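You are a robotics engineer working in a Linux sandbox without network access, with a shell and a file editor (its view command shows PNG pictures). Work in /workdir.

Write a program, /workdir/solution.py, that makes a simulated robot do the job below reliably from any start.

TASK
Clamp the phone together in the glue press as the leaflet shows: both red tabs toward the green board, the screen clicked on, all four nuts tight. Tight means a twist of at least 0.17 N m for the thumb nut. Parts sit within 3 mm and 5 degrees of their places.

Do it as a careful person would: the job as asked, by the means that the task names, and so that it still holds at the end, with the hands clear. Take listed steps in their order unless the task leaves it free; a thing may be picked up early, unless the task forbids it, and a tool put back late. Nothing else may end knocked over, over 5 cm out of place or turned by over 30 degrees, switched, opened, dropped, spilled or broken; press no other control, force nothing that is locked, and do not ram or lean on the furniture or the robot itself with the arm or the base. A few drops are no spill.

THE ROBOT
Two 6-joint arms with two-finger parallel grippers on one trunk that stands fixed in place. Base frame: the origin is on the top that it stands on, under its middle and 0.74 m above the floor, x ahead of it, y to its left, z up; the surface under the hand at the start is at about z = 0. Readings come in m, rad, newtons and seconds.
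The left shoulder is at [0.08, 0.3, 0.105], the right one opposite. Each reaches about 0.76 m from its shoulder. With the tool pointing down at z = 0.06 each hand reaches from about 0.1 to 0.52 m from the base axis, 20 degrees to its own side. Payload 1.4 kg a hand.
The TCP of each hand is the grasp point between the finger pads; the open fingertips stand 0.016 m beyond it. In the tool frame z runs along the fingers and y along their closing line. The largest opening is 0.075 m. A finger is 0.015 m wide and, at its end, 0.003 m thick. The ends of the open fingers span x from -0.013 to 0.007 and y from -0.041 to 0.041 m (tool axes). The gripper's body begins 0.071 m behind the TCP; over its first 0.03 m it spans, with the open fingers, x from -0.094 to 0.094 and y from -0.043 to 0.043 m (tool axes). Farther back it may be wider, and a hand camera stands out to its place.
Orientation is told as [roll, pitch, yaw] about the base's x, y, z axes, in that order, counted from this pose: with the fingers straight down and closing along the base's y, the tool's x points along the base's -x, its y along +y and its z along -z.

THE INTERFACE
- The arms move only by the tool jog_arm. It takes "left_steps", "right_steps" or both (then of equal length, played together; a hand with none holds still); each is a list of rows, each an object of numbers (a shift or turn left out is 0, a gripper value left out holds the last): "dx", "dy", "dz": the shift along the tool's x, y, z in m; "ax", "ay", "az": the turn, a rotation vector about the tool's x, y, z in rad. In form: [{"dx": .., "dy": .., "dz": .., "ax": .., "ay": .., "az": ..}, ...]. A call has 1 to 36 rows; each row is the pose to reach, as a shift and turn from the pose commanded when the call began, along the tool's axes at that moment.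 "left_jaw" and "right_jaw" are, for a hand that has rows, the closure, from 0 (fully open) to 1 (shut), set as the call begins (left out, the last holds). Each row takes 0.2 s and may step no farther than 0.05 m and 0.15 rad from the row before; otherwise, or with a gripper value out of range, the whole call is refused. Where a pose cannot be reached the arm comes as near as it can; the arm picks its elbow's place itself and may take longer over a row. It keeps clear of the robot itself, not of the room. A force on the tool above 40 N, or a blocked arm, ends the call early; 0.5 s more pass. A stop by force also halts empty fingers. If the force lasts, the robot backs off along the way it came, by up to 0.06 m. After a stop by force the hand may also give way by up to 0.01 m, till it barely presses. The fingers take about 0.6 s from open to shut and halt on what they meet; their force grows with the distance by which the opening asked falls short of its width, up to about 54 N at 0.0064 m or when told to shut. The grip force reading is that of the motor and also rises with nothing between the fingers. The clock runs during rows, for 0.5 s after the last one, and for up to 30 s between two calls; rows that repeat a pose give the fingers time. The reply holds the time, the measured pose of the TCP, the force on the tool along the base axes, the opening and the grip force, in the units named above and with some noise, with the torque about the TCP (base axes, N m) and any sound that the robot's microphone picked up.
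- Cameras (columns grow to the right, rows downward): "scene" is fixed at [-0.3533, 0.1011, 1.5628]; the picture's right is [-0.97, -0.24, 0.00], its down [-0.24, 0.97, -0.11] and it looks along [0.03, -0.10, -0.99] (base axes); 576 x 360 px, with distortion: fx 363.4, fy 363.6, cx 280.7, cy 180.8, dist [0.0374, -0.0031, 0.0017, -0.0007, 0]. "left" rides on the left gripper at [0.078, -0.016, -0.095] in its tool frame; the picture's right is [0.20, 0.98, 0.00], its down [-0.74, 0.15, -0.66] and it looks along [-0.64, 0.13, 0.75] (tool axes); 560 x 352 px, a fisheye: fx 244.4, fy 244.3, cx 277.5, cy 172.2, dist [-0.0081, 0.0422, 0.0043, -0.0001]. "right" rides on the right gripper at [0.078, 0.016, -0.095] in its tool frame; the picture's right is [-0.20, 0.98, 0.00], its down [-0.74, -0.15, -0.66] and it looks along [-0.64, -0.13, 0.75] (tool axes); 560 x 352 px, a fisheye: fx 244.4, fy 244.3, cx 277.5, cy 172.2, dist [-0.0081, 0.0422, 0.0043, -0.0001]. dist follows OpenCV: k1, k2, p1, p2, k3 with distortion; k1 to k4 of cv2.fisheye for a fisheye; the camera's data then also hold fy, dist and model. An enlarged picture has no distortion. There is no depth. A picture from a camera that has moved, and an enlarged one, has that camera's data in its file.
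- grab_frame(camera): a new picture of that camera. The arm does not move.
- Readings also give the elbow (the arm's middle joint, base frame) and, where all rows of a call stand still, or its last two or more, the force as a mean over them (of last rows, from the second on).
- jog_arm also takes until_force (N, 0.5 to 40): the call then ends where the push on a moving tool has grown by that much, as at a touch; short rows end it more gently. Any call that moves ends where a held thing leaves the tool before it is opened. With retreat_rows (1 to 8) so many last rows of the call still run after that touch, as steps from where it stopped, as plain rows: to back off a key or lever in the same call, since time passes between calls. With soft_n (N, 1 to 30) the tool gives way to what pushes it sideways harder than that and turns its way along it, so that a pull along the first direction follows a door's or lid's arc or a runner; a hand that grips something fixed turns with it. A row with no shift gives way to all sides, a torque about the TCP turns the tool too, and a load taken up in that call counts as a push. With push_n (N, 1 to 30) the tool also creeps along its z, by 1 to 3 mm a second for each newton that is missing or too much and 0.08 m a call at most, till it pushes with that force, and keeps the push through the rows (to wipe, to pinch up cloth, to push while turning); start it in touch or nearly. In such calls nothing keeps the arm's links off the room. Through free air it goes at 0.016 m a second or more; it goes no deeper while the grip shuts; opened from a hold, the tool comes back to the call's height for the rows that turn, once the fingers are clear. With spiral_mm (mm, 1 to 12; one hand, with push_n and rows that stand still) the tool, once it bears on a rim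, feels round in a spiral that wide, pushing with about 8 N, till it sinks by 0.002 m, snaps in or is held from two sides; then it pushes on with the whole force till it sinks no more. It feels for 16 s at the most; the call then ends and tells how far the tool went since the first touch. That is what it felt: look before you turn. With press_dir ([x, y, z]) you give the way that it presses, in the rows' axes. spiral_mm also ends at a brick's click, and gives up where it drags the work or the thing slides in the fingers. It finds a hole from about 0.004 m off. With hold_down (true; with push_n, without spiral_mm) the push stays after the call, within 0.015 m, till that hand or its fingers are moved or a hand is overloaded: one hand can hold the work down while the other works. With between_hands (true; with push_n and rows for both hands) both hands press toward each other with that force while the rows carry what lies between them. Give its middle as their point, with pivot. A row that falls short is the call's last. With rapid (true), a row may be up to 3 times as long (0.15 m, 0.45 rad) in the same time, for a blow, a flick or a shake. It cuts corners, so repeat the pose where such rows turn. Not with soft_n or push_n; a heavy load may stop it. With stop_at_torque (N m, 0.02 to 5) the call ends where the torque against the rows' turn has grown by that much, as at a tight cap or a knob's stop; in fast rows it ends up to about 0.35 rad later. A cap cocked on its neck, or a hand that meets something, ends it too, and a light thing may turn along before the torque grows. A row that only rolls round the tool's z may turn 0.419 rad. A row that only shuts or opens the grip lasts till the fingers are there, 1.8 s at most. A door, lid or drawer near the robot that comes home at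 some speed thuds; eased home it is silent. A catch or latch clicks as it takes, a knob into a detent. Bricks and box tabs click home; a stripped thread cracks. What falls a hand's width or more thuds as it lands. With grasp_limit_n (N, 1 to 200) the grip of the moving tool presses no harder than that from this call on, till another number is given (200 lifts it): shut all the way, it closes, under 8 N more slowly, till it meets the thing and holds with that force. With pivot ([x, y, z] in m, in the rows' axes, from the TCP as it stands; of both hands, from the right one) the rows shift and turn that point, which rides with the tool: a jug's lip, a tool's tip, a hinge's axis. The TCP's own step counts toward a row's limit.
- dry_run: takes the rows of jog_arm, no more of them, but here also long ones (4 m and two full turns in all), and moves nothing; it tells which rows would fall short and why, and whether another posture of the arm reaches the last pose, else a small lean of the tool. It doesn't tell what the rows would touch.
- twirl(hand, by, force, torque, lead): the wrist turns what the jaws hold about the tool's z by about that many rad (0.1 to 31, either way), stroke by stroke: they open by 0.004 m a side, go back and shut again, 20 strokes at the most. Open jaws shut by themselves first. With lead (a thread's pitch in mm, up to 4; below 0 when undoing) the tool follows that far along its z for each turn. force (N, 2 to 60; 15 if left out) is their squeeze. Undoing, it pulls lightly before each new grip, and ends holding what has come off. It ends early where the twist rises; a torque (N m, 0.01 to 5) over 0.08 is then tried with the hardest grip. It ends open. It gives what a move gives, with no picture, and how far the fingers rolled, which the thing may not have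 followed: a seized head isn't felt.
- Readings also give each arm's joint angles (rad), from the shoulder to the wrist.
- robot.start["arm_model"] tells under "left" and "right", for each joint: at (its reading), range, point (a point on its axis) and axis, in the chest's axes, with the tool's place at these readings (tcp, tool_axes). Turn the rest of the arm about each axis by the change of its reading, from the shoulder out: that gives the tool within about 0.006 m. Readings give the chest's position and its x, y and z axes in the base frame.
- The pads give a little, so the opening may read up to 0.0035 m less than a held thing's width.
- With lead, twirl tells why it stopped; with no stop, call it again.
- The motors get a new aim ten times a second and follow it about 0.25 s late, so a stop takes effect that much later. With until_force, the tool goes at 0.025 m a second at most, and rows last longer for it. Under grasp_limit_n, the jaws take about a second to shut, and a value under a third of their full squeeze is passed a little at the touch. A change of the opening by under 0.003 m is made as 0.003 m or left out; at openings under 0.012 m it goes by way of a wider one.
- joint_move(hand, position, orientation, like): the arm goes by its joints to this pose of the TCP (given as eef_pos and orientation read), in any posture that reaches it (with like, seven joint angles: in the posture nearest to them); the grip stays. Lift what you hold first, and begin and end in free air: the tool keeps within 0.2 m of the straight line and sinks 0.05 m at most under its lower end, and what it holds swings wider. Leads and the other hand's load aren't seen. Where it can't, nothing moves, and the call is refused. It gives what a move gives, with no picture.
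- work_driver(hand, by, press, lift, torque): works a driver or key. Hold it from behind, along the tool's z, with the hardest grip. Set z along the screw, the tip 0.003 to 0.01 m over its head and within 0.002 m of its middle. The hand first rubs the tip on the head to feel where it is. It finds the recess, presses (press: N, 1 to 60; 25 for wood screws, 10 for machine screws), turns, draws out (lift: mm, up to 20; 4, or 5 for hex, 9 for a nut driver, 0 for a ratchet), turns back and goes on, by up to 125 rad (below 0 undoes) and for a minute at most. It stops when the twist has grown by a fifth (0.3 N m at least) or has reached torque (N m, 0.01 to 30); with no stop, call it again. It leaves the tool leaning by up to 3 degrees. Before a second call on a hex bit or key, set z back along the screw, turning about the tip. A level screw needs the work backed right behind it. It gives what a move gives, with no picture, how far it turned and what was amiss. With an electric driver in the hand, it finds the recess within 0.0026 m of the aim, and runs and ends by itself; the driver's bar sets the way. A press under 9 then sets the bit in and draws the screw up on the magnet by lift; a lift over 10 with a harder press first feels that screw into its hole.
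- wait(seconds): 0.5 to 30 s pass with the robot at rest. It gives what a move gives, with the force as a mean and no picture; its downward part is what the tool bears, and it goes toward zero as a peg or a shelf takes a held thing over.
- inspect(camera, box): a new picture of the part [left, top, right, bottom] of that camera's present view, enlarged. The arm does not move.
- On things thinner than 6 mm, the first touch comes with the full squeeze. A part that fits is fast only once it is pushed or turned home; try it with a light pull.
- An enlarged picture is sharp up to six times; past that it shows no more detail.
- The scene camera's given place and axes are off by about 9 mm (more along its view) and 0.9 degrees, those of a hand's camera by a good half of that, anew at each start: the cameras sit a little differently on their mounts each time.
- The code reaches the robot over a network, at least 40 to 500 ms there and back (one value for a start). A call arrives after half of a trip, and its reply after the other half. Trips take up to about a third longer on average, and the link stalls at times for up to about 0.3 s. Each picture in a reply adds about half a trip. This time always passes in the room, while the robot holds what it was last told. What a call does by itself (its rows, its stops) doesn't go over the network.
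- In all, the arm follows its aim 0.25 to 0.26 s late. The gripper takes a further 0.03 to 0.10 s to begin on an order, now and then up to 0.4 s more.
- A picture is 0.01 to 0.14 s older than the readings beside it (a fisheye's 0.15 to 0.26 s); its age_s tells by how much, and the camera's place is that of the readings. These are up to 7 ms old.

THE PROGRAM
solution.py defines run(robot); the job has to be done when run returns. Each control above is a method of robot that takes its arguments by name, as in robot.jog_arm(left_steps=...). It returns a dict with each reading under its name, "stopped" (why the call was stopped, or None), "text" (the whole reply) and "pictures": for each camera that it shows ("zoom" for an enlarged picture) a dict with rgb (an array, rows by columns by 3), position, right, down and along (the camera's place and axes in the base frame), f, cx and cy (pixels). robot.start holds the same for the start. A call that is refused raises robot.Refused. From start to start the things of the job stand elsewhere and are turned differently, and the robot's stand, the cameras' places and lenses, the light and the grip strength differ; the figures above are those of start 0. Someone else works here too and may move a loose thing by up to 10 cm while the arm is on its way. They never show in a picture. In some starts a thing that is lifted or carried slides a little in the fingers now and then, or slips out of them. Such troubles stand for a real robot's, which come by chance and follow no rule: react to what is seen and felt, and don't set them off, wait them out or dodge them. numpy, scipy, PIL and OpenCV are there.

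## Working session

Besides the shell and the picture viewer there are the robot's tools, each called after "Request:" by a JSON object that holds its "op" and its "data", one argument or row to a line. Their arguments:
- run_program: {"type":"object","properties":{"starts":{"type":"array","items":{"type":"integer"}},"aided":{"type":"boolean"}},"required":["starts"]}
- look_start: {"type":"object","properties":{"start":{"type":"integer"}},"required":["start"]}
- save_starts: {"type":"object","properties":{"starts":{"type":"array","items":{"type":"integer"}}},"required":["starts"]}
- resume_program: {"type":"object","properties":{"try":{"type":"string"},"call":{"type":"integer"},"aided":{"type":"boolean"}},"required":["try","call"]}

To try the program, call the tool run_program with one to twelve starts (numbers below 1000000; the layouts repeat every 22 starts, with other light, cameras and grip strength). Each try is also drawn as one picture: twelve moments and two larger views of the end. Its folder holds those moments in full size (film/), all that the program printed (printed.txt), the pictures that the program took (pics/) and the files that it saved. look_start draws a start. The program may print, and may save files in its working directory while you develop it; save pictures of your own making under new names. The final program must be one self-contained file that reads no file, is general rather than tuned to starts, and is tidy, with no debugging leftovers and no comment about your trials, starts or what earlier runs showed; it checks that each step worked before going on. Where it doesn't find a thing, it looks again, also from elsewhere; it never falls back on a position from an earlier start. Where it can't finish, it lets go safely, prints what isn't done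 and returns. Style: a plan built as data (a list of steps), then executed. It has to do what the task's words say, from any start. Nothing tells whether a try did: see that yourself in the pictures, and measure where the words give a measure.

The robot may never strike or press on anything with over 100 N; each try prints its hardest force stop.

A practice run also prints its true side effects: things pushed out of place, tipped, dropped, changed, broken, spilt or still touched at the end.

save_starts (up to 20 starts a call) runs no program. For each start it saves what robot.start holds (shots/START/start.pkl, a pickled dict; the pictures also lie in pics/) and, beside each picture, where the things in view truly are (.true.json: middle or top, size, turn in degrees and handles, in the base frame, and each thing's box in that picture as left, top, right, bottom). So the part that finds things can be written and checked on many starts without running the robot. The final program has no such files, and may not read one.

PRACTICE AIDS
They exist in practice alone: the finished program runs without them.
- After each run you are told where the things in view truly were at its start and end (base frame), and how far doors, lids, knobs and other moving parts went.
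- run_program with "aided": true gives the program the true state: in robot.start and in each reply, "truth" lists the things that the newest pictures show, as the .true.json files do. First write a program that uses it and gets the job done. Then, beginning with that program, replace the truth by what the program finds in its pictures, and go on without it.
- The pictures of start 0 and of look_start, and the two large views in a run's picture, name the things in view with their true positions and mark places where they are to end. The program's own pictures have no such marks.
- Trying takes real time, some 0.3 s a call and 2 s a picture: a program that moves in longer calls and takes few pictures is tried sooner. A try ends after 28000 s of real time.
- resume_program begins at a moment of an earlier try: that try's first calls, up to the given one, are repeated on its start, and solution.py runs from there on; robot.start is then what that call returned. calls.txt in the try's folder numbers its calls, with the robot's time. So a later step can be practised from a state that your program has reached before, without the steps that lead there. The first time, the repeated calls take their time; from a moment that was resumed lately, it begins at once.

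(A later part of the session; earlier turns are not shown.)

```bash
cd /workdir; cat dev/p6_grasp.py
```

```text
# ---------------------------------------------------------------- choosing a grasp

RELEASE = 6 * MM
NEAR, SNUG = 6 * MM, 1.2 * MM


@functools.lru_cache(maxsize=None)
def holds(kind):
    """Ways to hold a kind of thing, cheapest first: (cost, the tool's pose in the thing's frame, the grip).

    The grip is the thing's pose in the tool's frame once the fingers have squared it up.
    """
    count = 16 if kind.round_grip else 4 if kind.length < WIDEST - RELEASE else 2
    spins = np.arange(count) * 2 * np.pi / count
    slides = (0,) if kind.round_grip else (0, 0.006, -0.006, 0.013, -0.013)
    rolls = (0, 0.14, -0.14) if kind.width < 0.025 else (0,)
    found = []
    for spin, slide, pitch, roll in itertools.product(spins, slides, np.radians([0, 9, -9, 18, -18, 28, -28, 38, -38]), rolls):
        def tool(lean):
            axes = rotation((0, 0, spin)) @ rotation((lean, 0, 0)) @ rotation((0, pitch, 0)) @ DOWN
            height = kind.tips + 5 * MM * abs(np.sin(pitch)) + (kind.width / 2 + NEAR) * abs(np.sin(lean))
            return frame(carry(flat(yaw=spin), (slide, 0, height)) - TIP * MM * axes[:, 2], axes)

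        span = kind.span(tool(0))
        if clearance(hand_model(round(span / MM) + 10), tool(roll), kind.model, np.eye(4)) > SNUG:
            cost = 2.5 * abs(pitch) + 50 * abs(slide) + 9 * abs(roll) + 1.5 * (span > kind.width)
            found.append((cost, tool(roll), inverse(tool(0))))
    return sorted(found, key=lambda hold: hold[0])


class Stance:
    """How one arm comes down to a pose of its tool: at what cost, and which loose things hinder it."""

    def __init__(self, cost, hindrances, opening):
        self.cost, self.hindrances, self.opening = cost, hindrances, opening


class Grasp:
    """One way to take a thing and bring it to a goal."""

    def __init__(self, arm, thing, hold, grip, goal, take, put, cost):
        self.arm, self.thing, self.hold, self.grip, self.goal = arm, thing, hold, grip, goal
        self.opening, self.hindrances = take.opening, take.hindrances + put.hindrances
        self.cost = cost + take.cost + put.cost


class Planner:
    """Finds grasps that are within reach and keep the hand clear of everything else."""

    def __init__(self, bench):
        self.bench, self.failures, self.known = bench, [], {}

    def stance(self, arm, tool, thing, openings):
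        """The best Stance for this pose of the tool with one of these openings, or None."""
        key = arm, thing, (tool.round(4) + 0.0).tobytes(), *openings
            self.known[key] = self.find_stance(arm, tool, thing, openings)

    def find_stance(self, arm, tool, thing, openings, rise=0.035):
        bench = self.bench
        joints = arm.solve(tool) if norm(tool[:2, 3] - arm.points[0, :2]) < 0.62 else None
        above = None if joints is None else arm.solve(raised(tool, rise), joints)
        if above is None:
            return None
        spare = min(arm.spare(joints), arm.spare(above))
        room = min(bench.room(arm, q) for q in (joints, above, bench.aloft(arm, above)))
        if spare < 0.03 or room < 5 * MM:
            return None
        others = [other for other in (bench.press, *bench.things)
                  if other is not thing and norm(other.pose[:3, 3] - tool[:3, 3]) < other.kind.model.radius + 0.16]
        options = []
        for order, opening in enumerate(openings):
            hand = hand_model(round(opening / MM))
            gaps = [min(other.clearance(hand, raised(tool, lift)) for lift in (2.5 * MM, 0.012)) for other in others]
            close = [other for other, size in zip(others, gaps) if size < SNUG]
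            if all(other in bench.loose() for other in close):
                cost = (0.4 * order + 10 * len(close) + 300 * max(0, NEAR - min(gaps, default=1)) + 4 * self.clutter(tool, opening)
                        + 8 * max(0, 0.15 - spare) + 60 * max(0, 0.025 - room))
                options.append(Stance(cost, close, opening))
        return min(options, key=lambda option: option.cost, default=None)

    def clutter(self, tool, opening):
        """The share of the ground under low fingertips that has not been seen bare."""
        if carry(tool, (0, 0, TIP * MM))[2] > 0.009:
            return 0.0
        tips = carry(tool, [(0, side * (opening / 2 + 2 * MM), TIP * MM) for side in (1, -1)])
        under = [norm(self.bench.cells[:, :2] - tip[:2]) < 6 * MM for tip in tips]
        return max(1 - self.bench.bare[cells].mean() if cells.any() else 0 for cells in under)

    def taking(self, arm, thing, pose, hold):
        openings = [min(WIDEST, thing.kind.span(hold) + spare) for spare in (0.014, 0.007)]
        return self.stance(arm, pose @ hold, thing, openings)

    def putting(self, arm, thing, goal, grip):
        return self.stance(arm, goal @ inverse(grip), thing, [thing.kind.span(grip) + RELEASE])

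    def handicap(self, arm, thing, hold):
        """What it costs to change arms, and to repeat a grasp that has failed."""
        repeats = sum(kind is thing.kind and hand is arm and norm(gap(thing.pose @ hold, tool) * LEVER) < 0.01
                      for kind, hand, tool in self.failures)
        return 0.4 * arm.parked + 1.5 * repeats

    def direct(self, thing, goals, suits=lambda arm, goal, grip: True):
        """The cheapest Grasp that brings the thing to one of the goals, or None."""
        best = None
        for (cost, hold, grip), arm in itertools.product(holds(thing.kind), self.bench.arms):
            cost += self.handicap(arm, thing, hold)
            if best and cost >= best.cost or not any(suits(arm, goal, grip) for goal in goals):
                continue
            take = self.taking(arm, thing, thing.pose, hold)
            for goal in goals if take and not (best and cost + take.cost >= best.cost) else ():
                put = suits(arm, goal, grip) and self.putting(arm, thing, goal, grip)
                if put and (best is None or cost + take.cost + put.cost < best.cost):
                    best = Grasp(arm, thing, hold, grip, goal, take, put, cost)
                if put and put.cost < 0.01:
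                    break
        return best

    def free_spots(self, thing):
        """Level poses for the thing on bare table, clear of all else, the nearest to the press first."""
        bench, model = self.bench, thing.kind.model
        covered = bench.cells[~bench.bare]
        covered = covered[model.distance(carry(inverse(thing.pose), covered + (0, 0, thing.pose[2, 3] + MM))) > 0.004]
        middle = (bench.press.pose[:3, 3] + (0.26, 0, 0)) / 2
        for point in sorted(table_grid(0.03), key=lambda point: norm(point - middle)):
            nearby = covered[norm(covered - point) < model.radius + 0.015]
            for yaw in np.arange(8 if thing.kind.symmetry else 1) * np.pi / 4 if point[0] > 0.08 else ():
                pose = flat(*point, yaw)
                inside = model.distance(carry(inverse(pose), nearby + (0, 0, MM))) < 0.01 if len(nearby) else []
                if np.sum(inside) < 4 and all(clearance(model, pose, *other) > 0.014 for other in bench.scene(thing)):
                    yield pose

    def relay(self, thing, goals=(), suits=lambda arm, goal, grip: True):
        """A Grasp that sets the thing down on a free spot, from where it can be brought to one of the goals."""
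        best, count = None, 0
        for spot in itertools.islice(self.free_spots(thing), 120):
            first = self.direct(thing, self.turns(thing.kind, spot))
            start, thing.pose = thing.pose, spot
            second = first and goals and self.direct(thing, goals, suits)
            thing.pose = start
            if first and (second or not goals):
                cost, count = first.cost + (second.cost if goals else 0), count + 1
                if best is None or cost < best[0]:
                    best = cost, first
                if cost < 2 + 0.5 * count:
                    break

    def resting_place(self, arm):
        """A free spot on which the arm can set down what it holds."""
        self.known = {}
        for spot in itertools.islice(self.free_spots(arm.load), 200):
            for pose in self.turns(arm.load.kind, spot):
                put = self.putting(arm, arm.load, pose, arm.grip)
                if put and put.cost < 3:
                    return pose
        raise Trouble(f"there is no room to set the {arm.load.kind.name} down")

    @staticmethod
    def turns(kind, pose):
        """The poses in which the thing would sit the same."""
        count = kind.symmetry or 16
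        return [pose @ flat(yaw=2 * np.pi * k / count) for k in range(count)]
```

```bash
cd /workdir; sed -n 1,270p dev/p7_work.py
```

```text
# ---------------------------------------------------------------- taking and putting

PITCH, TURN_STEP, AROUND_NUT = 1.0 * MM, 0.135, 0.038
# The twist that the nuts are given, in N m. Each nut loses some of it as the others are turned.
TIGHT = 0.31


class Seat:
    """A part's place in the press (mm, degrees).

    It first meets its guides at gate above that place, and is let go at drop above it. A seat
    that is on another part follows that part.
    """

    def __init__(self, kind, x, y, z, yaw, gate, drop=0.0, slack=2.2, on=None):
        self.kind, self.pose = kind, flat(x * MM, y * MM, z * MM, np.radians(yaw))
        self.gate, self.drop, self.slack, self.on = gate * MM, drop * MM, slack * MM, on
        self.thing = None


class Worker:
    """Carries out the steps of the plan."""

    def __init__(self, robot):
        self.robot, self.bench = robot, Bench(robot)
        self.planner = Planner(self.bench)

    def get_ready(self):
        bench = self.bench
        if bench.press is None:
            bench.find_press()
        for arm in sorted(bench.arms, key=lambda arm: arm.side * bench.press.pose[1, 3]):
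            if not arm.calibrated:
                bench.calibrate(arm)

    def recover(self):
        """After a trouble: sets down what is held, or notes where it was lost, and lifts the empty hands."""
        bench = self.bench
        for arm in bench.arms:
            if arm.parked or bench.press is None:
                continue
            arm.relax()
            if arm.load and arm.holds():
                self.set_aside(arm, self.planner.resting_place(arm))
            elif arm.load:
                thing, arm.load = arm.load, None
                thing.pose = arm.tool() @ arm.grip
                bench.miss(thing)
            elif arm.opening > 2 * MM:
                arm.shift_jaws(arm.opening + RELEASE)
            bench.drive(arm, bench.aloft(arm, arm.joints), **arm.jaw(WIDEST))
            if arm.calibrated:
                bench.notice(arm.look())

    def withdraw(self):
        for arm in self.bench.arms:
            self.bench.park(arm)

    def place_of(self, seat):
        """The seat's pose in the frame of the press."""
        if seat.on is None:
            return seat.pose
        below = inverse(self.bench.press.pose) @ seat.on.thing.pose
        return flat(*below[:2, 3], 0, yaw_of(below)) @ seat.pose

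    def choose(self, seat):
        """The next grasp that serves the seat, and whether it leads straight there."""
        bench, planner = self.bench, self.planner
        bench.find(seat.kind)
        planner.known = {}
        goal = raised(bench.press.pose @ self.place_of(seat), seat.drop)
        goals = planner.turns(seat.kind, goal)
        suits = self.can_turn(goal) if seat.kind is NUT else lambda arm, goal, grip: seat.kind.span(grip) == seat.kind.width
        grasps = [grasp for thing in bench.loose(seat.kind) for grasp in [planner.direct(thing, goals, suits)] if grasp]
        grasp = min(grasps, key=lambda grasp: grasp.cost + 10 * len(self.lying_on(grasp.thing)), default=None)
        direct = grasp is not None
        for thing in bench.loose(seat.kind):
            grasp = grasp or planner.relay(thing, goals, suits)
        for _ in range(3):
            if grasp is None:
                break
            hindrances = self.lying_on(grasp.thing) + grasp.hindrances
            if direct:
                hindrances += [thing for thing in bench.loose() if thing is not grasp.thing
                               and min(thing.clearance(seat.kind.model, raised(goal, lift)) for lift in (0, 0.01)) < 3 * MM]
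            if not hindrances:
                return grasp, direct
            grasp, direct = planner.relay(hindrances[0]), False
        raise Trouble(f"there is no way to take the {seat.kind.name}")

    def lying_on(self, thing):
        """The loose things that would be lifted along with it."""
        model, top = thing.kind.model, carry(thing.pose, thing.kind.model.middle)[2]
        return [other for other in self.bench.loose() if carry(other.pose, other.kind.model.middle)[2] > top
                and other is not thing and min(other.clearance(model, raised(thing.pose, lift * MM)) for lift in (2, 4, 7)) < -0.5 * MM]

    def fetch(self, seat):
        """Ends with a thing for the seat in one hand, and returns the grasp. Clears the way as needed."""
        bench = self.bench
        grasp, direct = self.choose(seat)
        for _ in range(10):
            arm = grasp.arm
            say('plan', arm.hand, grasp.thing.kind.name, 'direct' if direct else 'relay to %s' % mm(gap(grasp.goal, np.eye(4))), 'cost %.2f' % grasp.cost, 'hold', mm(gap(grasp.hold, frame(axes=DOWN))), 'open', grasp.opening)
            above = bench.aloft(arm, arm.solve(grasp.thing.pose @ grasp.hold))
            bench.travel(arm, above, **arm.jaw(WIDEST))
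            view = arm.look()
            bench.notice(view)
            grasp, direct = self.choose(seat)
            if grasp.arm is arm and plainly_shows(view, grasp.thing.kind, grasp.thing.pose, bench.scene(grasp.thing)):
                self.take(grasp)
                if direct:
                    return grasp
                self.set_aside(arm, grasp.goal)
                grasp, direct = self.choose(seat)
        raise Trouble(f"the {seat.kind.name} could not be fetched")

    def take(self, grasp):
        """Looks closely at the thing from just above, comes down on it, and grips it."""
        bench, arm, thing, kind = self.bench, grasp.arm, grasp.thing, grasp.thing.kind
        self.planner.failures.append((kind, arm, thing.pose @ grasp.hold))
        lift = kind.model.high[2] - kind.tips + 0.009

        def aim(height):
            return arm.nearest(thing.pose @ raised(grasp.hold, height), arm.joints)

        bench.travel(arm, arm.nearest(thing.pose @ raised(grasp.hold, lift)), **arm.jaw(grasp.opening))
        view = arm.look(carry(thing.pose, kind.model.corners * 1.1 + np.sign(kind.model.corners) * 3 * MM))
        fit = fit_resting(view, kind, thing.pose, bench.scene(thing))
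        if fit is None:
            thing.merit = 0.0
            raise Trouble(f"the {kind.name} is not where it was")
        say('  close', round(fit.support, 2), fit.count, mm(gap(fit.pose, thing.pose)), 'at', mm(gap(fit.pose, np.eye(4))), 'f', round(view.f))
        thing.pose, thing.trusted = fit.pose, True
        arm.glide(aim(lift - 4 * MM))
        miss = arm.reach(aim(0), 4 * MM)
        say('  down', mm(miss), arm.reply[arm.hand + '_contact_force'])
        if miss[2] < -3 * MM or norm(miss[:2]) > 5 * MM:
            raise Trouble(f"the fingers did not get down beside the {kind.name}")
        arm.shift_jaws(0, grasp_limit_n=kind.squeeze)
        arm.load, arm.grip = thing, squared(inverse(arm.tool()) @ thing.pose, grasp.grip)
        say('  grip', arm.opening, arm.reply[arm.hand + '_finger_force'], mm(gap(arm.grip, grasp.grip)))
        if not arm.holds():
            arm.load = None
            raise Trouble(f"the fingers have missed the {kind.name}")
        arm.rise(0.012)
        self.planner.failures.pop()

    def sight_load(self, arm, view):
        """Fits the held thing in a picture from its hand."""
        thing, tool = arm.load, arm.tool()
        turn, fits = np.kron(np.eye(2), tool[:3, :3]), []
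        for size in (1, 4, 10):
            spread = np.array([1.2 * MM * size, 0.5 * MM, 1.2 * MM * size, 0.012, 0.03 * size, 0.012])
            fits.append(fit_closely([view], thing.kind.model, tool @ arm.grip, turn @ np.diag(spread ** 2) @ turn.T,
                                    self.bench.scene(thing), 3 * MM * size ** 0.7))
        fit = max(fits, key=lambda fit: fit.weight - 4 * fits.index(fit))
        say('  load', fits.index(fit), round(fit.support, 2), fit.count, mm(gap(inverse(tool) @ fit.pose, arm.grip)))
        if fit.support < 0.6 or fit.count < 25:
            raise Trouble(f"the {thing.kind.name} does not sit in the fingers as it should")
        arm.grip = inverse(tool) @ fit.pose

    def let_go(self, arm):
        thing, arm.load = arm.load, None
        thing.pose = arm.tool() @ arm.grip
        arm.shift_jaws(thing.kind.span(arm.grip) + RELEASE)
        arm.rise(thing.kind.model.high[2] - thing.kind.tips + 0.006)
        return thing

    def set_aside(self, arm, spot):
        tool = spot @ inverse(arm.grip)
        self.bench.travel(arm, arm.nearest(raised(tool, 0.012)))
        arm.reach(arm.nearest(raised(tool, max(0.5 * MM, MM - arm.load.kind.tips)), arm.joints))
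        self.let_go(arm).pose = spot

    def survey_press(self, arm, around):
        """An enlarged picture around these points, and the pose in which this hand now sees the press."""
        whole, view = arm.look(), arm.look(around)
        press = self.bench.sight_press(arm, [view, whole])
        if press is None:
            raise Trouble("the press does not show where it should")
        return view, press

    def insert(self, grasp, seat):
        """Brings the held thing over its seat, lines it up by sight, and lowers it in. Returns where the seat is."""
        bench, arm = self.bench, grasp.arm
        place = inverse(bench.press.pose) @ raised(grasp.goal, -seat.drop)
        hover, press = seat.gate + 0.008, bench.press.pose

        def aim(height):
            goal = press @ raised(place, height)
            return arm.nearest(goal @ inverse(arm.grip), None if height == hover else arm.joints)

        def height_now():
            return (inverse(press @ place) @ arm.tool() @ arm.grip)[2, 3]

        for _ in range(5):
            bench.travel(arm, aim(hover))
            view, press = self.survey_press(arm, np.vstack([carry(arm.tool() @ arm.grip, seat.kind.model.corners),
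                                                            carry(press, press_marks(place))]))
            self.sight_load(arm, view)
            say('  off', mm(gap(arm.tool(aim(hover)), arm.tool())))
            if arm.solve(press @ place @ inverse(arm.grip), arm.joints) is None:
                break
            if norm(gap(arm.tool(aim(hover)), arm.tool()) * LEVER) > 5 * MM:
                continue
            arm.settle(aim(seat.gate + 4 * MM))
            say('  settled', mm(gap(arm.tool() @ arm.grip, press @ raised(place, seat.gate + 4 * MM))))
            for height in sorted({max(seat.gate - 4 * MM, seat.drop), seat.drop}, reverse=True):
                arm.reach(aim(height), 2 * MM, seat.slack)
                say('  lowered', round(height / MM, 1), mm(gap(arm.tool() @ arm.grip, press @ raised(place, height))), arm.reply[arm.hand + '_contact_force'])
                if height_now() > height + seat.slack:
                    arm.push(6, 2, spiral_mm=4)
                    say('  spiral', mm(gap(arm.tool() @ arm.grip, press @ place)))
                    break
            if arm.holds() and height_now() < seat.drop + seat.slack:
                return press @ place
        raise Trouble(f"the {seat.kind.name} does not go into its place")

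    def offset(self, seat, thing):
        """The nearest pose that the seat allows the thing, and the thing's gap from it."""
        place = min(self.planner.turns(seat.kind, self.bench.press.pose @ self.place_of(seat)),
                    key=lambda pose: norm(gap(pose, thing.pose)))
        return place, gap(thing.pose, place)

    def seated(self, seat, thing, view, press, tolerance=2.2 * MM):
        """Whether the view, which shows the press in that pose, shows the thing in its seat."""
        shift = press @ inverse(self.bench.press.pose)
        fit = fit_resting(view, seat.kind, shift @ self.offset(seat, thing)[0], self.bench.scene(thing), 2 * MM)
        if fit is None:
            thing.merit = 0.0
            return False
        thing.pose = inverse(shift) @ fit.pose
        miss = self.offset(seat, thing)[1]
        say('  seat', seat.kind.name, round(fit.support, 2), fit.count, mm(miss))
        return norm(miss[:2]) < tolerance and abs(miss[2]) < 2 * MM and norm(miss[3:]) < 0.05

    def overviews(self, arm, point):
        """Yields enlarged pictures of the press, and its pose in them: from above the hand, then from elsewhere."""
        bench = self.bench
        places = [bench.aloft(arm, arm.joints)] if norm(arm.tool()[:2, 3] - point[:2]) < 0.05 else []
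        for joints in itertools.chain(places, itertools.islice(bench.viewpoints(arm, point, (0.2,)), 0, 7, 6)):
            bench.travel(arm, joints, **arm.jaw(WIDEST))
            with contextlib.suppress(Trouble):
                yield self.survey_press(arm, carry(bench.press.pose, PRESS.model.corners * [0.9, 0.9, 1]))

    def confirm(self, arm, seat, thing):
        """Looks whether the thing sits in its seat. If so, it is done."""
        if any(self.seated(seat, thing, *overview) for overview in self.overviews(arm, thing.pose[:3, 3])):
            thing.done, seat.thing = True, thing
        return thing.done

    def nearer_arm(self):
        return min(self.bench.arms, key=lambda arm: norm(self.bench.press.pose[:3, 3] - arm.points[0]) + 0.15 * arm.parked)

    def fallen_in(self, seat):
        """A loose thing that already lies in the seat, if there is one."""
        self.bench.find(seat.kind)
        return next((thing for thing in self.bench.loose(seat.kind)
                     if norm(self.offset(seat, thing)[1] * [1, 1, 0.5, 0.05, 0.05, 0.05]) < 4 * MM), None)

    def fit_part(self, seat):
        thing = self.fallen_in(seat)
        if not (thing and self.confirm(self.nearer_arm(), seat, thing)):
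            grasp = self.fetch(seat)
            self.insert(grasp, seat)
            if not self.confirm(grasp.arm, seat, self.let_go(grasp.arm)):
                raise Trouble(f"the {seat.kind.name} does not sit in its place")

    # The screen's clips
```

```bash
cd /workdir; sed -n 271,540p dev/p7_work.py; cat dev/lab.py
```

```text
    def click(self, seat):
        """Presses on the middle of the screen with shut fingers until its clips snap."""
        if seat.thing is None:
            self.fit_part(seat)
        bench, screen, self.planner.known = self.bench, seat.thing, {}
        tools = [levelled(screen.pose) @ frame((0, 0, SCREEN.model.high[2] + TIP * MM), rotation((0, 0, yaw)) @ DOWN)
                 for yaw in np.arange(8) * np.pi / 4]
        options = [(stance.cost + 0.4 * arm.parked + 0.1 * norm(gap(tool, arm.tool())), arm, tool)
                   for arm in bench.arms for tool in tools for stance in [self.planner.stance(arm, tool, screen, [0.0])] if stance]
        if not options:
            raise Trouble("the screen is out of reach")
        _, arm, tool = min(options, key=lambda option: option[0])
        bench.travel(arm, arm.nearest(raised(tool, 0.012)), **arm.jaw(0, grasp_limit_n=20))
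        arm.reach(arm.nearest(raised(tool, MM), arm.joints))
        for force in (12, 22, 26, 30):
            if not self.clicked():
                arm.push(force, 14)
        arm.rise(0.015)
        if not self.clicked():
            screen.done, seat.thing = False, None
            raise Trouble("the screen has not clicked on")

    def clicked(self):
        return [sound for sound in self.bench.sounds if sound != "crack"][-1:] == ["snap"]

    # The nuts

    def sweep(self, arm, point):
        """The longest run of yaws, clockwise, through which the upright hand can turn a nut at that point."""
        def free(yaw):
            joints = arm.solve(over_nut(point, yaw))
            return (joints is not None and arm.solve(raised(over_nut(point, yaw), 0.025), joints) is not None
                    and arm.spare(joints) > 0.04 and self.bench.room(arm, joints) > 0.01)

        yaws = arm.azimuth(point) + np.arange(2.2, -2.2, -TURN_STEP)
        return max((list(run) for good, run in itertools.groupby(yaws, free) if good), key=len, default=[])

    def can_turn(self, goal):
        """A test of whether a grasp leaves the hand upright at the goal, with room for a long first stroke."""
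        sweeps = {arm: self.sweep(arm, goal[:3, 3]) for arm in self.bench.arms}

        def suits(arm, goal, grip):
            yaw = yaw_of((goal @ inverse(grip))[:3, :3] @ DOWN)
            return tilt_of(grip) < 0.02 and any(abs(wrapped(yaw - free)) < TURN_STEP / 2 for free in sweeps[arm][:-14])

        return suits

    def stroke(self, arm, tool, point, angle, step=TURN_STEP, **options):
        """Turns the hand clockwise about the point, beginning in the pose tool. Returns whether nothing stopped it."""
        path = [arm.nearest(tool, arm.joints)]
        for share in np.linspace(0, 1, int(abs(angle) / step) + 2)[1:]:
            path.append(arm.nearest(spun(tool, point, -angle * share), path[-1]))
        return arm.play([arm.lead(b, a) for a, b in zip(path, path[1:])] + [path[-1]], **options)

    def start_nut(self, seat):
        """Sets a nut on the stud and turns it until a light pull shows that the thread holds it."""
        nut = self.fallen_in(seat)
        if nut is None:
            grasp = self.fetch(seat)
            if not any(self.catch_thread(grasp, seat) for _ in range(4)):
                raise Trouble("the nut does not catch its thread")
            nut = self.let_go(grasp.arm)
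        nut.pose, nut.done, seat.thing = self.bench.press.pose @ seat.pose, True, nut

    def catch_thread(self, grasp, seat):
        arm, place = grasp.arm, self.insert(grasp, seat)
        point, tool = place[:3, 3], raised(place, -MM) @ inverse(arm.grip)
        angle = wrapped(yaw_of(tool[:3, :3] @ DOWN) - self.sweep(arm, point)[-1] - 2.5) + 2.5
        self.stroke(arm, tool, point, angle, stop_at_torque=0.2)
        before = arm.tool()
        arm.rise(6 * MM)
        say('  pull', round(angle, 2), mm(gap(arm.tool(), before)), arm.reply[arm.hand + '_contact_force'], mm(gap(before @ arm.grip, place)))
        caught = gap(arm.tool(), before)[2] < 3.7 * MM
        arm.relax()
        return caught

    def sight_nut(self, arm, seat):
        """Where this hand now sees the foot of the seat's nut."""
        bench, nut = self.bench, seat.thing
        view, press = self.survey_press(arm, np.vstack([carry(nut.pose, NUT.model.corners * 1.3),
                                                        carry(bench.press.pose, press_marks(seat.pose))]))
        shift = press @ inverse(bench.press.pose)
        expected = shift @ flat(*(bench.press.pose @ seat.pose)[:2, 3], nut.pose[2, 3])
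        fit = fit_closely([view], NUT.model, expected, [0.3 * MM, 0.3 * MM, 3 * MM, 0.003, 0.003, 0.001], bench.scene(nut))
        say('  nut', round(fit.support, 2), fit.count, mm(gap(fit.pose, expected)), 'z %.1f' % ((inverse(press) @ fit.pose)[2, 3] / MM))
        if fit.support < 0.5:
            return None
        nut.pose = inverse(shift) @ fit.pose
        return fit.pose[:3, 3]

    def straddle(self, seat, stroke):
        """Brings open fingers down around the seat's nut, with room for a stroke of that length if may be.

        Returns the arm, the nut's foot, the hand's yaw and the length of stroke that there is room for.
        """
        bench, nut = self.bench, seat.thing
        sweeps = {arm: self.sweep(arm, nut.pose[:3, 3]) for arm in bench.arms}
        arm = max(bench.arms, key=lambda arm: min(len(sweeps[arm]), stroke / TURN_STEP) * (0.7 if arm.parked else 1))
        yaws = sweeps[arm]
        if len(yaws) < 4:
            raise Trouble("a nut is out of reach")
        spare = max(0, len(yaws) - 1 - int(stroke / TURN_STEP)) // 2
        for yaw in (yaws[spare], yaws[-1 - spare], yaws[len(yaws) // 2]):
            bench.travel(arm, arm.nearest(raised(over_nut(nut.pose[:3, 3], yaw), 0.02)), **arm.jaw(AROUND_NUT))
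            point = self.sight_nut(arm, seat)
            if point is not None:
                break
        else:
            nut.done, seat.thing = False, None
            bench.miss(nut)
            raise Trouble("a nut does not show on its stud")
        if yaw != yaws[spare]:
            bench.travel(arm, arm.nearest(raised(over_nut(point, yaws[spare]), 0.02)))
        if norm(arm.reach(arm.nearest(over_nut(point, yaws[spare]), arm.joints), 4 * MM)[:3]) > 3 * MM:
            raise Trouble("the fingers did not get down beside a nut")
        return arm, point, yaws[spare], yaws[spare] - yaws[-1 - spare]

    def grip_nut(self, arm, squeeze):
        arm.shift_jaws(0, grasp_limit_n=squeeze)
        if abs(arm.opening - NUT.width) > 3 * MM:
            raise Trouble("the fingers have missed a nut")

    def run_down(self, seat, height):
        """Spins a nut down its stud, stroke by stroke, until its foot is at that height in mm or it meets the bar."""
        for _ in range(3):
            if seat.thing is None:
                self.start_nut(seat)
            arm, point, yaw, length = self.straddle(seat, 3.4)
            nut, free = seat.thing, True
            angle = whole = (nut.pose[2, 3] - height * MM) / PITCH * 2 * np.pi
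            while free and angle > 0.4:
                self.grip_nut(arm, NUT.squeeze)
                start = arm.tool()
                free = self.stroke(arm, over_nut(point, yaw), point, min(length, angle), stop_at_torque=0.18)
                gone = wrapped(yaw_of(start) - yaw_of(arm.tool()) - 2) + 2
                arm.drag.append(arm.twist())
                sunk = gone * PITCH / (2 * np.pi)
                angle, point, nut.pose = angle - gone, point - (0, 0, sunk), raised(nut.pose, -sunk)
                say('  stroke %.2f, %.1f left' % (gone, angle), arm.opening, mm(gap(start, over_nut(point, yaw)))[:3], mm(gap(arm.tool(), over_nut(point, yaw)))[:3], arm.reply[arm.hand + '_contact_force'], arm.reply[arm.hand + '_ft_torque'])
                arm.shift_jaws(AROUND_NUT)
                if free and angle > 0.4:
                    self.stroke(arm, over_nut(point, yaw - gone), point, -gone, 2 * TURN_STEP, rapid=True)
            arm.rise(0.02)
            if whole < 8 or self.sight_nut(arm, seat) is not None and nut.pose[2, 3] < (height + 0.8) * MM:
                return
        raise Trouble("a nut does not run down its stud")

    def wind(self, seat):
        """Turns a nut in small steps until it takes the full twist, by a quarter turn at most. Returns the angle."""
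        arm, point, yaw, length = self.straddle(seat, 1.6)
        self.grip_nut(arm, 200)
        angle, twists = 0.0, [0.0]
        while np.mean(twists[-2:]) < TIGHT and twists[-1] < 1.2 * TIGHT and angle < min(length, 1.6) - 0.06:
            angle += 0.065 if twists[-1] > 0.5 * TIGHT or angle == 0 else 0.13
            arm.play([arm.nearest(over_nut(point, yaw - angle), arm.joints)] * 2)
            twists.append(arm.twist() - np.median(arm.drag))
        say('  wind %.2f' % angle, np.round(twists[1:], 2), 'drag %.2f' % np.median(arm.drag), arm.opening, arm.reply[arm.hand + '_finger_force'])
        arm.shift_jaws(AROUND_NUT)
        arm.rise(0.02)
        return angle if max(twists) >= TIGHT else np.inf

    def tighten(self, seats):
        """Winds the nuts on crosswise, round after round, until none of them gives much any more."""
        for seat in seats:
            if seat.thing is None:
                self.run_down(seat, NUT_FREE)
        angles = []
        for seat in itertools.islice(itertools.cycle(seats), 12 * len(seats)):
            angles.append(self.wind(seat))
            last = np.array(angles[-len(seats):])
            if len(angles) >= 2 * len(seats) and max(angles[-2 * len(seats):]) < np.inf and last.max() < 0.5 and last.mean() < 0.35:
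                return
        raise Trouble("the nuts do not get tight")

    def inspect_work(self, seats):
        """Makes sure that the screen is still clicked on, and that the parts on top still sit in their places."""
        unseen = list(seats)
        for overview in self.overviews(self.nearer_arm(), self.bench.press.pose[:3, 3]):
            unseen = [seat for seat in unseen if not self.seated(seat, seat.thing, *overview, 3 * MM)]
            if not unseen:
                break
        else:
            raise Trouble(f"the {unseen[0].kind.name} does not show in its place")
        if not self.clicked() or "crack" in self.bench.sounds:
            raise Trouble("something was heard to give way in the press")


def over_nut(point, yaw):
    """The pose of the upright tool that holds a nut whose foot is at the point."""
    return flat(*point, yaw) @ frame((0, 0, NUT.tips + TIP * MM), DOWN)


def squared(seen, planned):
    """The grip once the closing fingers have centred the thing and turned it to face them."""
    step = gap(seen, planned)
    return nudged(planned, step * [1, 0, 1, 0, 1, 0])


def press_marks(place):
    """Points of the press around a place in it, that a picture of that place should take in."""
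    points = np.array([(x, y, 0.02) for x in (-0.05, 0.05) for y in (-0.06, 0.06)])
    return points + [0.7, 0, 0] * place[:3, 3]


# ---------------------------------------------------------------- the plan

# Heights of a nut's foot in mm: just free of its bar, and bearing lightly on it.
NUT_FREE, NUT_SNUG = 53.1, 52.55


def make_plan():
    """The steps in the leaflet's order, each as (what it does, the Worker's method, its arguments)."""
    stops = [Seat(STOP, side * PIN_X, 0, 12, side * 90, 10.1) for side in (1, -1)]
    body = Seat(BODY, 0, 0, 20, 0, 18, 0.3)
    battery = Seat(BATTERY, -10.5, 0, 22, 0, 4.5, 0, 1.3, on=body)
    screen = Seat(SCREEN, 0, 0, 28, 0, 10, 0.3, on=body)
    pad = Seat(PAD, 0, 0, 29, 0, 9, 0.3)
    plate = Seat(PLATE, 0, 0, 37, 0, 1, 0.5)
    bars = [Seat(BAR, side * STUD_X, 0, 43, 90, 16, 1) for side in (1, -1)]
    nuts = [Seat(NUT, x * STUD_X, y * STUD_Y, 58.2, 0, 0.8) for x, y in ((1, 1), (-1, -1), (1, -1), (-1, 1))]
    return [
        ("find the press and the parts", Worker.get_ready),
        *((f"put end stop {n} on its pins", Worker.fit_part, seat) for n, seat in enumerate(stops, 1)),
        ("lay the phone body between the stops", Worker.fit_part, body),
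        ("lay the battery in, its tab toward the board", Worker.fit_part, battery),
        ("lay the screen on, its tab toward the board", Worker.fit_part, screen),
        ("click the screen on", Worker.click, screen),
        ("lay the pad on the screen", Worker.fit_part, pad),
        ("lay the pressure plate on the pad", Worker.fit_part, plate),
        *((f"put clamp bar {n} over its studs", Worker.fit_part, seat) for n, seat in enumerate(bars, 1)),
        *((f"screw nut {n} on", Worker.run_down, seat, NUT_FREE) for n, seat in enumerate(nuts, 1)),
        *((f"bring nut {n} to bear on its bar", Worker.run_down, seat, NUT_SNUG) for n, seat in enumerate(nuts, 1)),
        ("tighten the nuts crosswise", Worker.tighten, nuts),
        ("look the work over", Worker.inspect_work, [*stops, plate, *bars]),
    ]


def attempt(robot, action, *arguments, tries=1, mend=None):
    """Runs the action until it works, mending after each trouble. Returns whether it has worked."""
    for _ in range(tries):
        try:
            action(*arguments)
            return True
        except (Trouble, robot.Refused) as trouble:
            print(f"Trouble: {trouble}.")
            say('TROUBLE')
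            if mend:
                attempt(robot, mend, tries=3)
    return False


def run(robot):
    worker, plan = Worker(robot), make_plan()
    while plan:
        _, method, *arguments = plan[0]
        if not attempt(robot, method, worker, *arguments, tries=6, mend=worker.recover):
            break
        plan.pop(0)
    if worker.bench.press and not attempt(robot, worker.withdraw, tries=2, mend=worker.recover):
        plan.append(("draw the hands back",))
    print("Not done: " + "; ".join(step[0] for step in plan) + "." if plan else "The phone is clamped in the press.")
"""development helpers (not part of the solution)"""
import os,pickle,sys,time,glob,json
_D=os.path.dirname(os.path.abspath(__file__))
for _f in sorted(glob.glob(_D+'/p[0-9]*.py')): exec(compile(open(_f).read(),_f,'exec'))
np.set_printoptions(precision=4,suppress=True,linewidth=170)
def overlay(view,items,scene=(),k=1,reach=3,gain=1.3):
    im=np.clip(view.image[:,:,::-1]*gain,0,255).astype(np.uint8);im=cv2.resize(im,None,fx=k,fy=k,interpolation=cv2.INTER_CUBIC)
    for m,T in items:
        idx,n,off,cl=match_edges(view,m,T,[s for s in scene if s[1] is not T],reach)
        for p,o,c in zip(view.project(carry(T,m.points[idx])),off,cl):
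            col=(0,255,0) if abs(o)<1.3 and c>.25 else (255,0,255)
            cv2.circle(im,tuple(((p+.5)*k*16-8).astype(int).tolist()),14,col,-1,cv2.LINE_AA,4)
    return im
def tile(ims,cols,out='/workdir/tmp/a.png',size=None):
    if size: ims=[cv2.resize(a,(size,int(size*a.shape[0]/a.shape[1])),interpolation=cv2.INTER_AREA) for a in ims]
    W=max(a.shape[1] for a in ims);rows=[]
    for i in range(0,len(ims),cols):
        r=ims[i:i+cols];row=np.zeros((max(a.shape[0] for a in r),W*cols,3),np.uint8)
        for j,a in enumerate(r): row[:a.shape[0],j*W:j*W+a.shape[1]]=a
        rows.append(row)
    cv2.imwrite(out,np.vstack(rows))
def fit_params(build,par,free,obs,iters=4,verbose=True):
    """obs: list of [views,pose,spread,scene,expected(,variant)]; refines free entries of dict par"""
    from scipy.spatial import cKDTree
    for it in range(iters):
        cache={}
        def get(var):
            if var not in cache:
                m=build(par,*var);D=[];key=lambda a:np.c_[a.points,a.normals[0]*1e-3+a.normals[1]*1e-3,a.owner]
                for k in free:
                    q=dict(par);q[k]+=.01;m2=build(q,*var)
                    d,j=cKDTree(key(m2)).query(key(m));dd=(m2.points[j]-m.points)/.01
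                    dd-=m.tangents*np.sum(dd*m.tangents,1)[:,None];dd[norm(dd)>3e-3]=0;D.append(dd)
                cache[var]=m,np.array(D)
            return cache[var]
        H=np.eye(len(free))*1.;g=np.zeros(len(free));R=[]
        for o in obs:
            views,T,sp,scene,ex=o[:5];m,D=get(tuple(o[5:]));f=fit_pose(views,m,T,sp,scene,(6,4,3,2),ex);o[1]=T=f.pose
            A=[];b=[];w=[]
            for v in views:
                idx,n,off,cl=match_edges(v,m,T,scene,8 if it<iters-3 else 3);W=carry(T,m.points[idx]);L=carry(inverse(v.pose),W)
                pull=(np.c_[n,-np.sum(n*L[:,:2],1)/L[:,2]]*v.f/L[:,2:])@v.pose[:3,:3].T
                A.append(np.c_[pull,np.cross(W-T[:3,3],pull),np.einsum('kni,ni->nk',D[:,idx],pull@T[:3,:3])]);b.append(off);w.append(cl/(1+(off/(3 if it<iters-3 else .8))**2))
            A=np.vstack(A);b=np.concatenate(b);w=np.concatenate(w);N=A.T@(A*w[:,None]);r=A.T@(w*b);P=np.diag(1/np.square(sp));N[:6,:6]+=P;r[:6]+=P@gap(ex,T)
            S=N[6:,:6]@np.linalg.inv(N[:6,:6]);H+=N[6:,6:]-S@N[:6,6:];g+=r[6:]-S@r[:6];R.append(np.abs(b[w>.1]))
        d=np.linalg.solve(H,g)
        for k,x in zip(free,d): par[k]+=x
        if verbose and it in(0,iters-1): print('med %.3f'%np.median(np.concatenate(R)),' '.join('%s=%.2f(%.2f)'%(k,par[k],s) for k,s in zip(free,np.sqrt(np.diag(np.linalg.inv(H))))))
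    return par
def ortho(view,T,z,xr,yr,k=8,gamma=.6,grid=10,plane='xy'):
    xs=np.arange(xr[0],xr[1],1/k)+.5/k;ys=np.arange(yr[1],yr[0],-1/k)-.5/k;X,Y=np.meshgrid(xs,ys);Z=np.full(X.shape,z)
    P=np.stack({'xy':[X,Y,Z],'xz':[X,Z,Y],'yz':[Z,X,Y]}[plane],-1)*MM
    im=(255*(np.clip(sample(view.image,view.project(carry(T,P))),0,255)/255)**gamma)[:,:,::-1].astype(np.uint8).copy()
    for x in range(-200,200,grid):
        u=int((x-xr[0])*k);v=int((yr[1]-x)*k)
        cv2.line(im,(u,0),(u,8),(0,255,255));cv2.putText(im,str(x),(u-8,20),0,.35,(0,255,255));cv2.line(im,(0,v),(8,v),(0,255,255));cv2.putText(im,str(x),(9,v+4),0,.35,(0,255,255))
        for y in range(-200,200,grid): cv2.circle(im,(u,int((yr[1]-y)*k)),1,(0,255,255),-1)
    return im
exec(open(_D+'/wrap.py').read())
def load(run):
    return pickle.load(open(glob.glob('/workdir/runs/%s*/log.pkl'%run)[0],'rb'))
def truth(s):
    seen={}
    for f in glob.glob('/workdir/shots/%d/pics/000_*.true.json'%s):
        for t in json.load(open(f))['things']:
            c=t.get('centre') or t.get('top') or t.get('middle')
            if c: seen[(t['name'],tuple(c))]=t
    return seen
NAMES={'end stop':STOP,'open phone body':BODY,'slim battery':BATTERY,'replacement screen':SCREEN,'press pad':PAD,'pressure plate':PLATE,'clamp bar':BAR,'thumb nut':NUT}
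def true_poses(tr):
    out=[]
    for (name,c),t in tr.items():
        if name in NAMES:
            k=NAMES[name]; yaw=np.radians(t['yaw']+(90 if k in(STOP,BAR) else 0))
            T=flat(*c,yaw)@frame(-k.model.middle); out.append((k,T,t.get('tilt',0)))
    return out
def mkview(image,f,centre,fish,pose):
    v=View.__new__(View); v.image,v.f,v.centre,v.fisheye,v.pose=image,f,centre,fish,pose
    v.size=np.array(image.shape[1::-1]); v.hsv=cv2.cvtColor(image,cv2.COLOR_RGB2HSV); v.shades={}; return v
def replay(run,exp,upto=None):
    exec(open(_D+'/'+exp+'.py').read(),globals()); log=load(run); logged_run(None,job,old=log[:upto] if upto else log); return log
def record(run,upto=None):
    """replays a run with its own solution.py and records the close fits"""
    d=glob.glob('/workdir/runs/%s*/'%run)[0]; g={'__name__':'x'}
    exec(compile(open(d+'solution.py').read(),'sol','exec'),g)
    rec=[]; orig=g['fit_closely']; vinit=g['View'].__init__
    def vi(s,picture,pose,balance=1.0,riders=()): vinit(s,picture,pose,balance,riders); s.n=len(g['ROBOT'].log)-1; s.balance=balance
    g['View'].__init__=vi
    def fp(views,model,start,spread,scene,far=4*MM):
        f=orig(views,model,start,spread,scene,far); v=views[0]
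        nm=lambda m:next((k for k,x in g.items() if isinstance(x,g['Kind']) and x.model is m),None)
        arm=next(a for a in g['W'].bench.arms if not a.parked)
        rec.append(dict(n=v.n,kind=nm(model),who=[fr.name for fr in __import__('traceback').extract_stack() if fr.name in('take','sight_load','seated','sight_nut')][-1],start=start,pose=f.pose,spread=spread,far=far,support=f.support,count=f.count,weight=f.weight,
             cam=v.pose,balance=v.balance,opening=arm.opening,fingers=arm.fingers,scene=[(nm(m),T) for m,T in scene]))
        return f
    g['fit_closely']=fp; g['say']=lambda *a:None
    log=load(run); init=g['Logged'].__init__
    g['Logged'].__init__=lambda s,robot,old=None,upto_=None:init(s,None,log[:upto] if upto else log,None)
    g['checkpoint']=lambda *a:None; g['run'](None)
    for r in rec: r['reply']=log[r['n']][2]
    pickle.dump(rec,open('/workdir/tmp/rec_%s.pkl'%run,'wb')); return g
def recs(run,kind=None):
    out={}
    for r in pickle.load(open('/workdir/tmp/rec_%s.pkl'%run,'rb')):
        if r['kind'] is None or kind and r['kind']!=kind or (r['n'],r['kind']) in out: continue
        r['v']=View(list(_unpack(r['reply'])['pictures'].values())[0],r['cam'],r['balance'],[(hand_model(round(r['opening']*1e3)),r['fingers'])]); r['run']=run
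        r['K']=globals()[r['kind']]; r['sc']=[(globals()[k].model,T) for k,T in r['scene'] if k]; out[r['n'],r['kind']]=r
    return list(out.values())
def state(run,n):
    global ROBOT
    ROBOT=Logged(None,load(run),None)
    return load_state(glob.glob('/workdir/runs/%s*/'%run)[0]+'ck_%03d.pkl'%n)
```

```bash
cd /workdir; grep -n "left the tool\|not in the fingers" runs/020_*/printed.txt; sed -n 30,75p runs/020_start15/printed.txt | cut -c1-260; cat tmp/t14.py tmp/t26.py tmp/t27.py
```

```text
runs/020_start15/printed.txt:45:#45 jog_arm stopped in row 8 (left hand): the held thing left the tool 
runs/020_start15/printed.txt:47:Trouble: the end stop is not in the fingers.
runs/020_start15/printed.txt:253:#405 jog_arm stopped in row 7 (right hand): the held thing left the tool 
runs/020_start15/printed.txt:255:Trouble: the clamp bar is not in the fingers.
runs/020_start19/printed.txt:184:Trouble: the battery is not in the fingers.
[#32 t=95 r=121]   press 0.94 596 [ 0.41 -0.13 -0.37 -0.19  0.47 -0.16]
[#33 t=95 r=123] left errors [ 0.003  0.007 -0.005 -0.073 -0.005  0.032 -0.001  0.003  0.006 -0.002  0.005 -0.001 -0.018  0.006 -0.     0.002 -0.003  0.001 -0.    -0.001 -0.001 -0.006  0.004  0.004] fingers [ 0.51  0.12 -0.37 -0.34 -0.14  0.02] res [0.29 0.46 
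[#33 t=95 r=139] things 
     screen         [ 295.  350.    9.   -0.    0. -108.] merit 73 NEW 
     phone body     [ 203.  379.    9.   -1.   -1. -108.] merit 65 NEW 
     thumb nut      [140. 227.  -1.  -0.  -2.  -0.] merit 48 NEW GONE ['screen', 'thumb nut']
[#33 t=95 r=139] ===== put end stop 1 on its pins cpu 44
[#33 t=95 r=140] plan left end stop direct cost 0.39 hold [-2.5   0.   24.59  0.   -9.    0.  ] open 0.0339
[#35 t=115 r=153] things GONE []
[#37 t=120 r=158]   close 0.91 136 [-0.18  2.06 -0.54 -0.01  0.28  0.21] at [431.15 127.21  -3.14  -0.25  -0.27 -62.14] f 815
[#39 t=125 r=161]   down [ 0.37  0.76  0.55 -0.13 -0.13  0.1 ] [0.0, 0.7, 2.0]
[#40 t=126 r=162]   grip 0.0193 42.2 [-0.08  0.   -0.52  0.   -0.19  0.  ]
[#44 t=133 r=172]   press 0.9 749 [ 0.23  0.73 -1.08 -0.12  0.09  0.04] f 581
[#44 t=133 r=173]   load 1 0.95 106 [-0.04 -0.07  3.44  0.68 -1.25  0.05]
[#44 t=133 r=173]   off [2.25 0.27 2.9  0.49 0.85 0.35]
#45 jog_arm stopped in row 8 (left hand): the held thing left the tool 
[#45 t=136 r=175]   STOP [1.0, -0.3, -0.9] [0.02, 0.02, -0.01] 0.0
Trouble: the end stop is not in the fingers.
[#46 t=137 r=176] TROUBLE
[#50 t=142 r=184] things 
     end stop       [263.  37.  11.   1.  -0.  -1.] merit 78 NEW GONE []
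[#53 t=147 r=190]   press 0.93 1083 [ 0.1  -0.06 -0.09 -0.13  0.14 -0.12] f 467
[#53 t=147 r=190]   seat end stop 0.98 144 [-0.63  0.14 -0.46  0.04 -0.09 -0.05]
[#53 t=147 r=190] ===== put end stop 2 on its pins cpu 54
[#53 t=147 r=192] plan left battery relay to [270. -30.   0.   0.   0.   0.] cost 1.34 hold [ 0.   0.  16.8  0.   0.   0. ] open 0.0501
[#55 t=152 r=197] things GONE []
[#57 t=158 r=203]   close 0.89 138 [ 1.7  -0.09 -2.46  0.49  0.   -0.36] at [278.24 202.82   8.2   -0.05   1.29  16.59] f 930
[#59 t=162 r=206]   down [ 0.86 -0.74 -1.    0.08 -0.3  -0.14] [2.5, 0.6, 9.2]
[#60 t=164 r=208]   grip 0.0357 23.5 [-3.21  0.    0.6   0.   -0.91  0.  ]
[#65 t=175 r=218] plan left end stop direct cost 1.64 hold [ 13.51  -0.    24.47  43.55  -0.   174.67] open 0.0339
[#68 t=181 r=225] things GONE []
[#70 t=186 r=230]   close 0.96 181 [-2.09  2.99 -0.68  0.19 -0.04  0.39] at [480.4  -18.24   0.37  -0.83   0.44 100.84] f 917
[#72 t=191 r=233]   down [ 0.04  0.12  0.44 -0.18 -0.26  0.01] [-0.4, 0.3, 1.0]
[#73 t=193 r=235]   grip 0.0193 41.0 [-1.2   0.   -0.97  0.   -0.06  0.  ]
[#77 t=199 r=245]   press 0.9 713 [-0.98  0.82 -1.22  0.4   0.19  0.16] f 446
[#77 t=199 r=246]   load 0 0.9 103 [ 0.54  0.35 -0.28 -0.08 -0.    0.14]
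[#77 t=199 r=246]   off [ 2.24  0.11  1.42  0.13 -0.48  0.82]
[#80 t=212 r=258]   settled [-0.46  0.48 -0.73 -0.04  0.08  0.01]
[#81 t=214 r=260]   lowered 6.1 [-0.79  1.42 -1.57  0.26  0.17  0.15] [-0.5, 0.3, -0.2]
[#82 t=216 r=261]   lowered 0.0 [-0.63 -0.18 -0.36  0.09  0.09 -0.11] [-0.8, 1.4, 3.0]
[#88 t=223 r=268]   press 0.92 828 [ 0.26  0.32 -0.16  0.19  0.09 -0.03] f 388
[#88 t=223 r=269]   seat end stop 0.97 180 [-0.35 -0.28 -0.06 -0.13  0.08  0.11]
[#88 t=223 r=269] ===== lay the phone body between the stops cpu 66
[#88 t=223 r=302] plan left phone body relay to [120.  30.   0.   0.   0.  45.] cost 1.52 hold [  2.5   -0.    17.79  14.12  -0.   179.46] open 0.0726
[#90 t=257 r=320] things GONE []
[#92 t=289 r=372]   close 1.0 544 [-0.91  0.7   0.18  0.42  0.49  0.16] at [ 201.94  382.2    11.48   -0.13    1.13 -107.9 ] f 538
import sys; sys.path.insert(0,'/workdir/dev'); from lab import *; import lab
log=load(sys.argv[1]); ims=[]
for n in map(int,sys.argv[2:]):
    r=lab._unpack(log[n][2]); p=list(r['pictures'].values())[0]; im=(255*(p['rgb'][:,:,::-1]/255)**.7).astype(np.uint8).copy(); cv2.putText(im,str(n),(5,20),0,.7,(0,255,255),2); ims.append(im)
tile(ims,2 if len(ims)<5 else 3,size=700 if len(ims)<5 else 520)
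import sys; sys.path.insert(0,'/workdir/dev'); from lab import *; import lab
log=load(sys.argv[1])
for n in range(int(sys.argv[2]),int(sys.argv[3])+1):
    name,kw,r,_=log[n]
    if isinstance(r,str): print(n,name,'REFUSED',r); continue
    h=sys.argv[4] if len(sys.argv)>4 else 'left'
    rows=kw.get(h+'_steps'); 
    print(n,name,{k:v for k,v in kw.items() if not k.endswith('_steps') and k not in('like','orientation','position')},len(rows) if rows else '',mm([rows[-1].get(k,0) for k in ROW_KEYS]).round() if rows else '',r.get('t'),r.get(h+'_eef_pos'),r.get(h+'_orientation'),r.get(h+'_gripper_width'),r.get(h+'_contact_force'),r.get('stopped'))
import sys; sys.path.insert(0,'/workdir/dev'); from lab import *; import lab
log=load(sys.argv[1]); names=sys.argv[2].split(',')
for n in map(int,sys.argv[3:]):
    r=log[n][2]; tr=r.get('truth')
    if tr is None: print(n,log[n][0],'no truth'); continue
    th=tr['things'] if isinstance(tr,dict) and 'things' in tr else tr
    if isinstance(th,dict): th=[t for v in th.values() for t in (v['things'] if isinstance(v,dict) else v)]
    print(n,log[n][0],[(t['name'],t.get('centre') or t.get('middle') or t.get('top'),t.get('yaw'),t.get('tilt')) for t in th if any(k in t['name'] for k in names)])
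```

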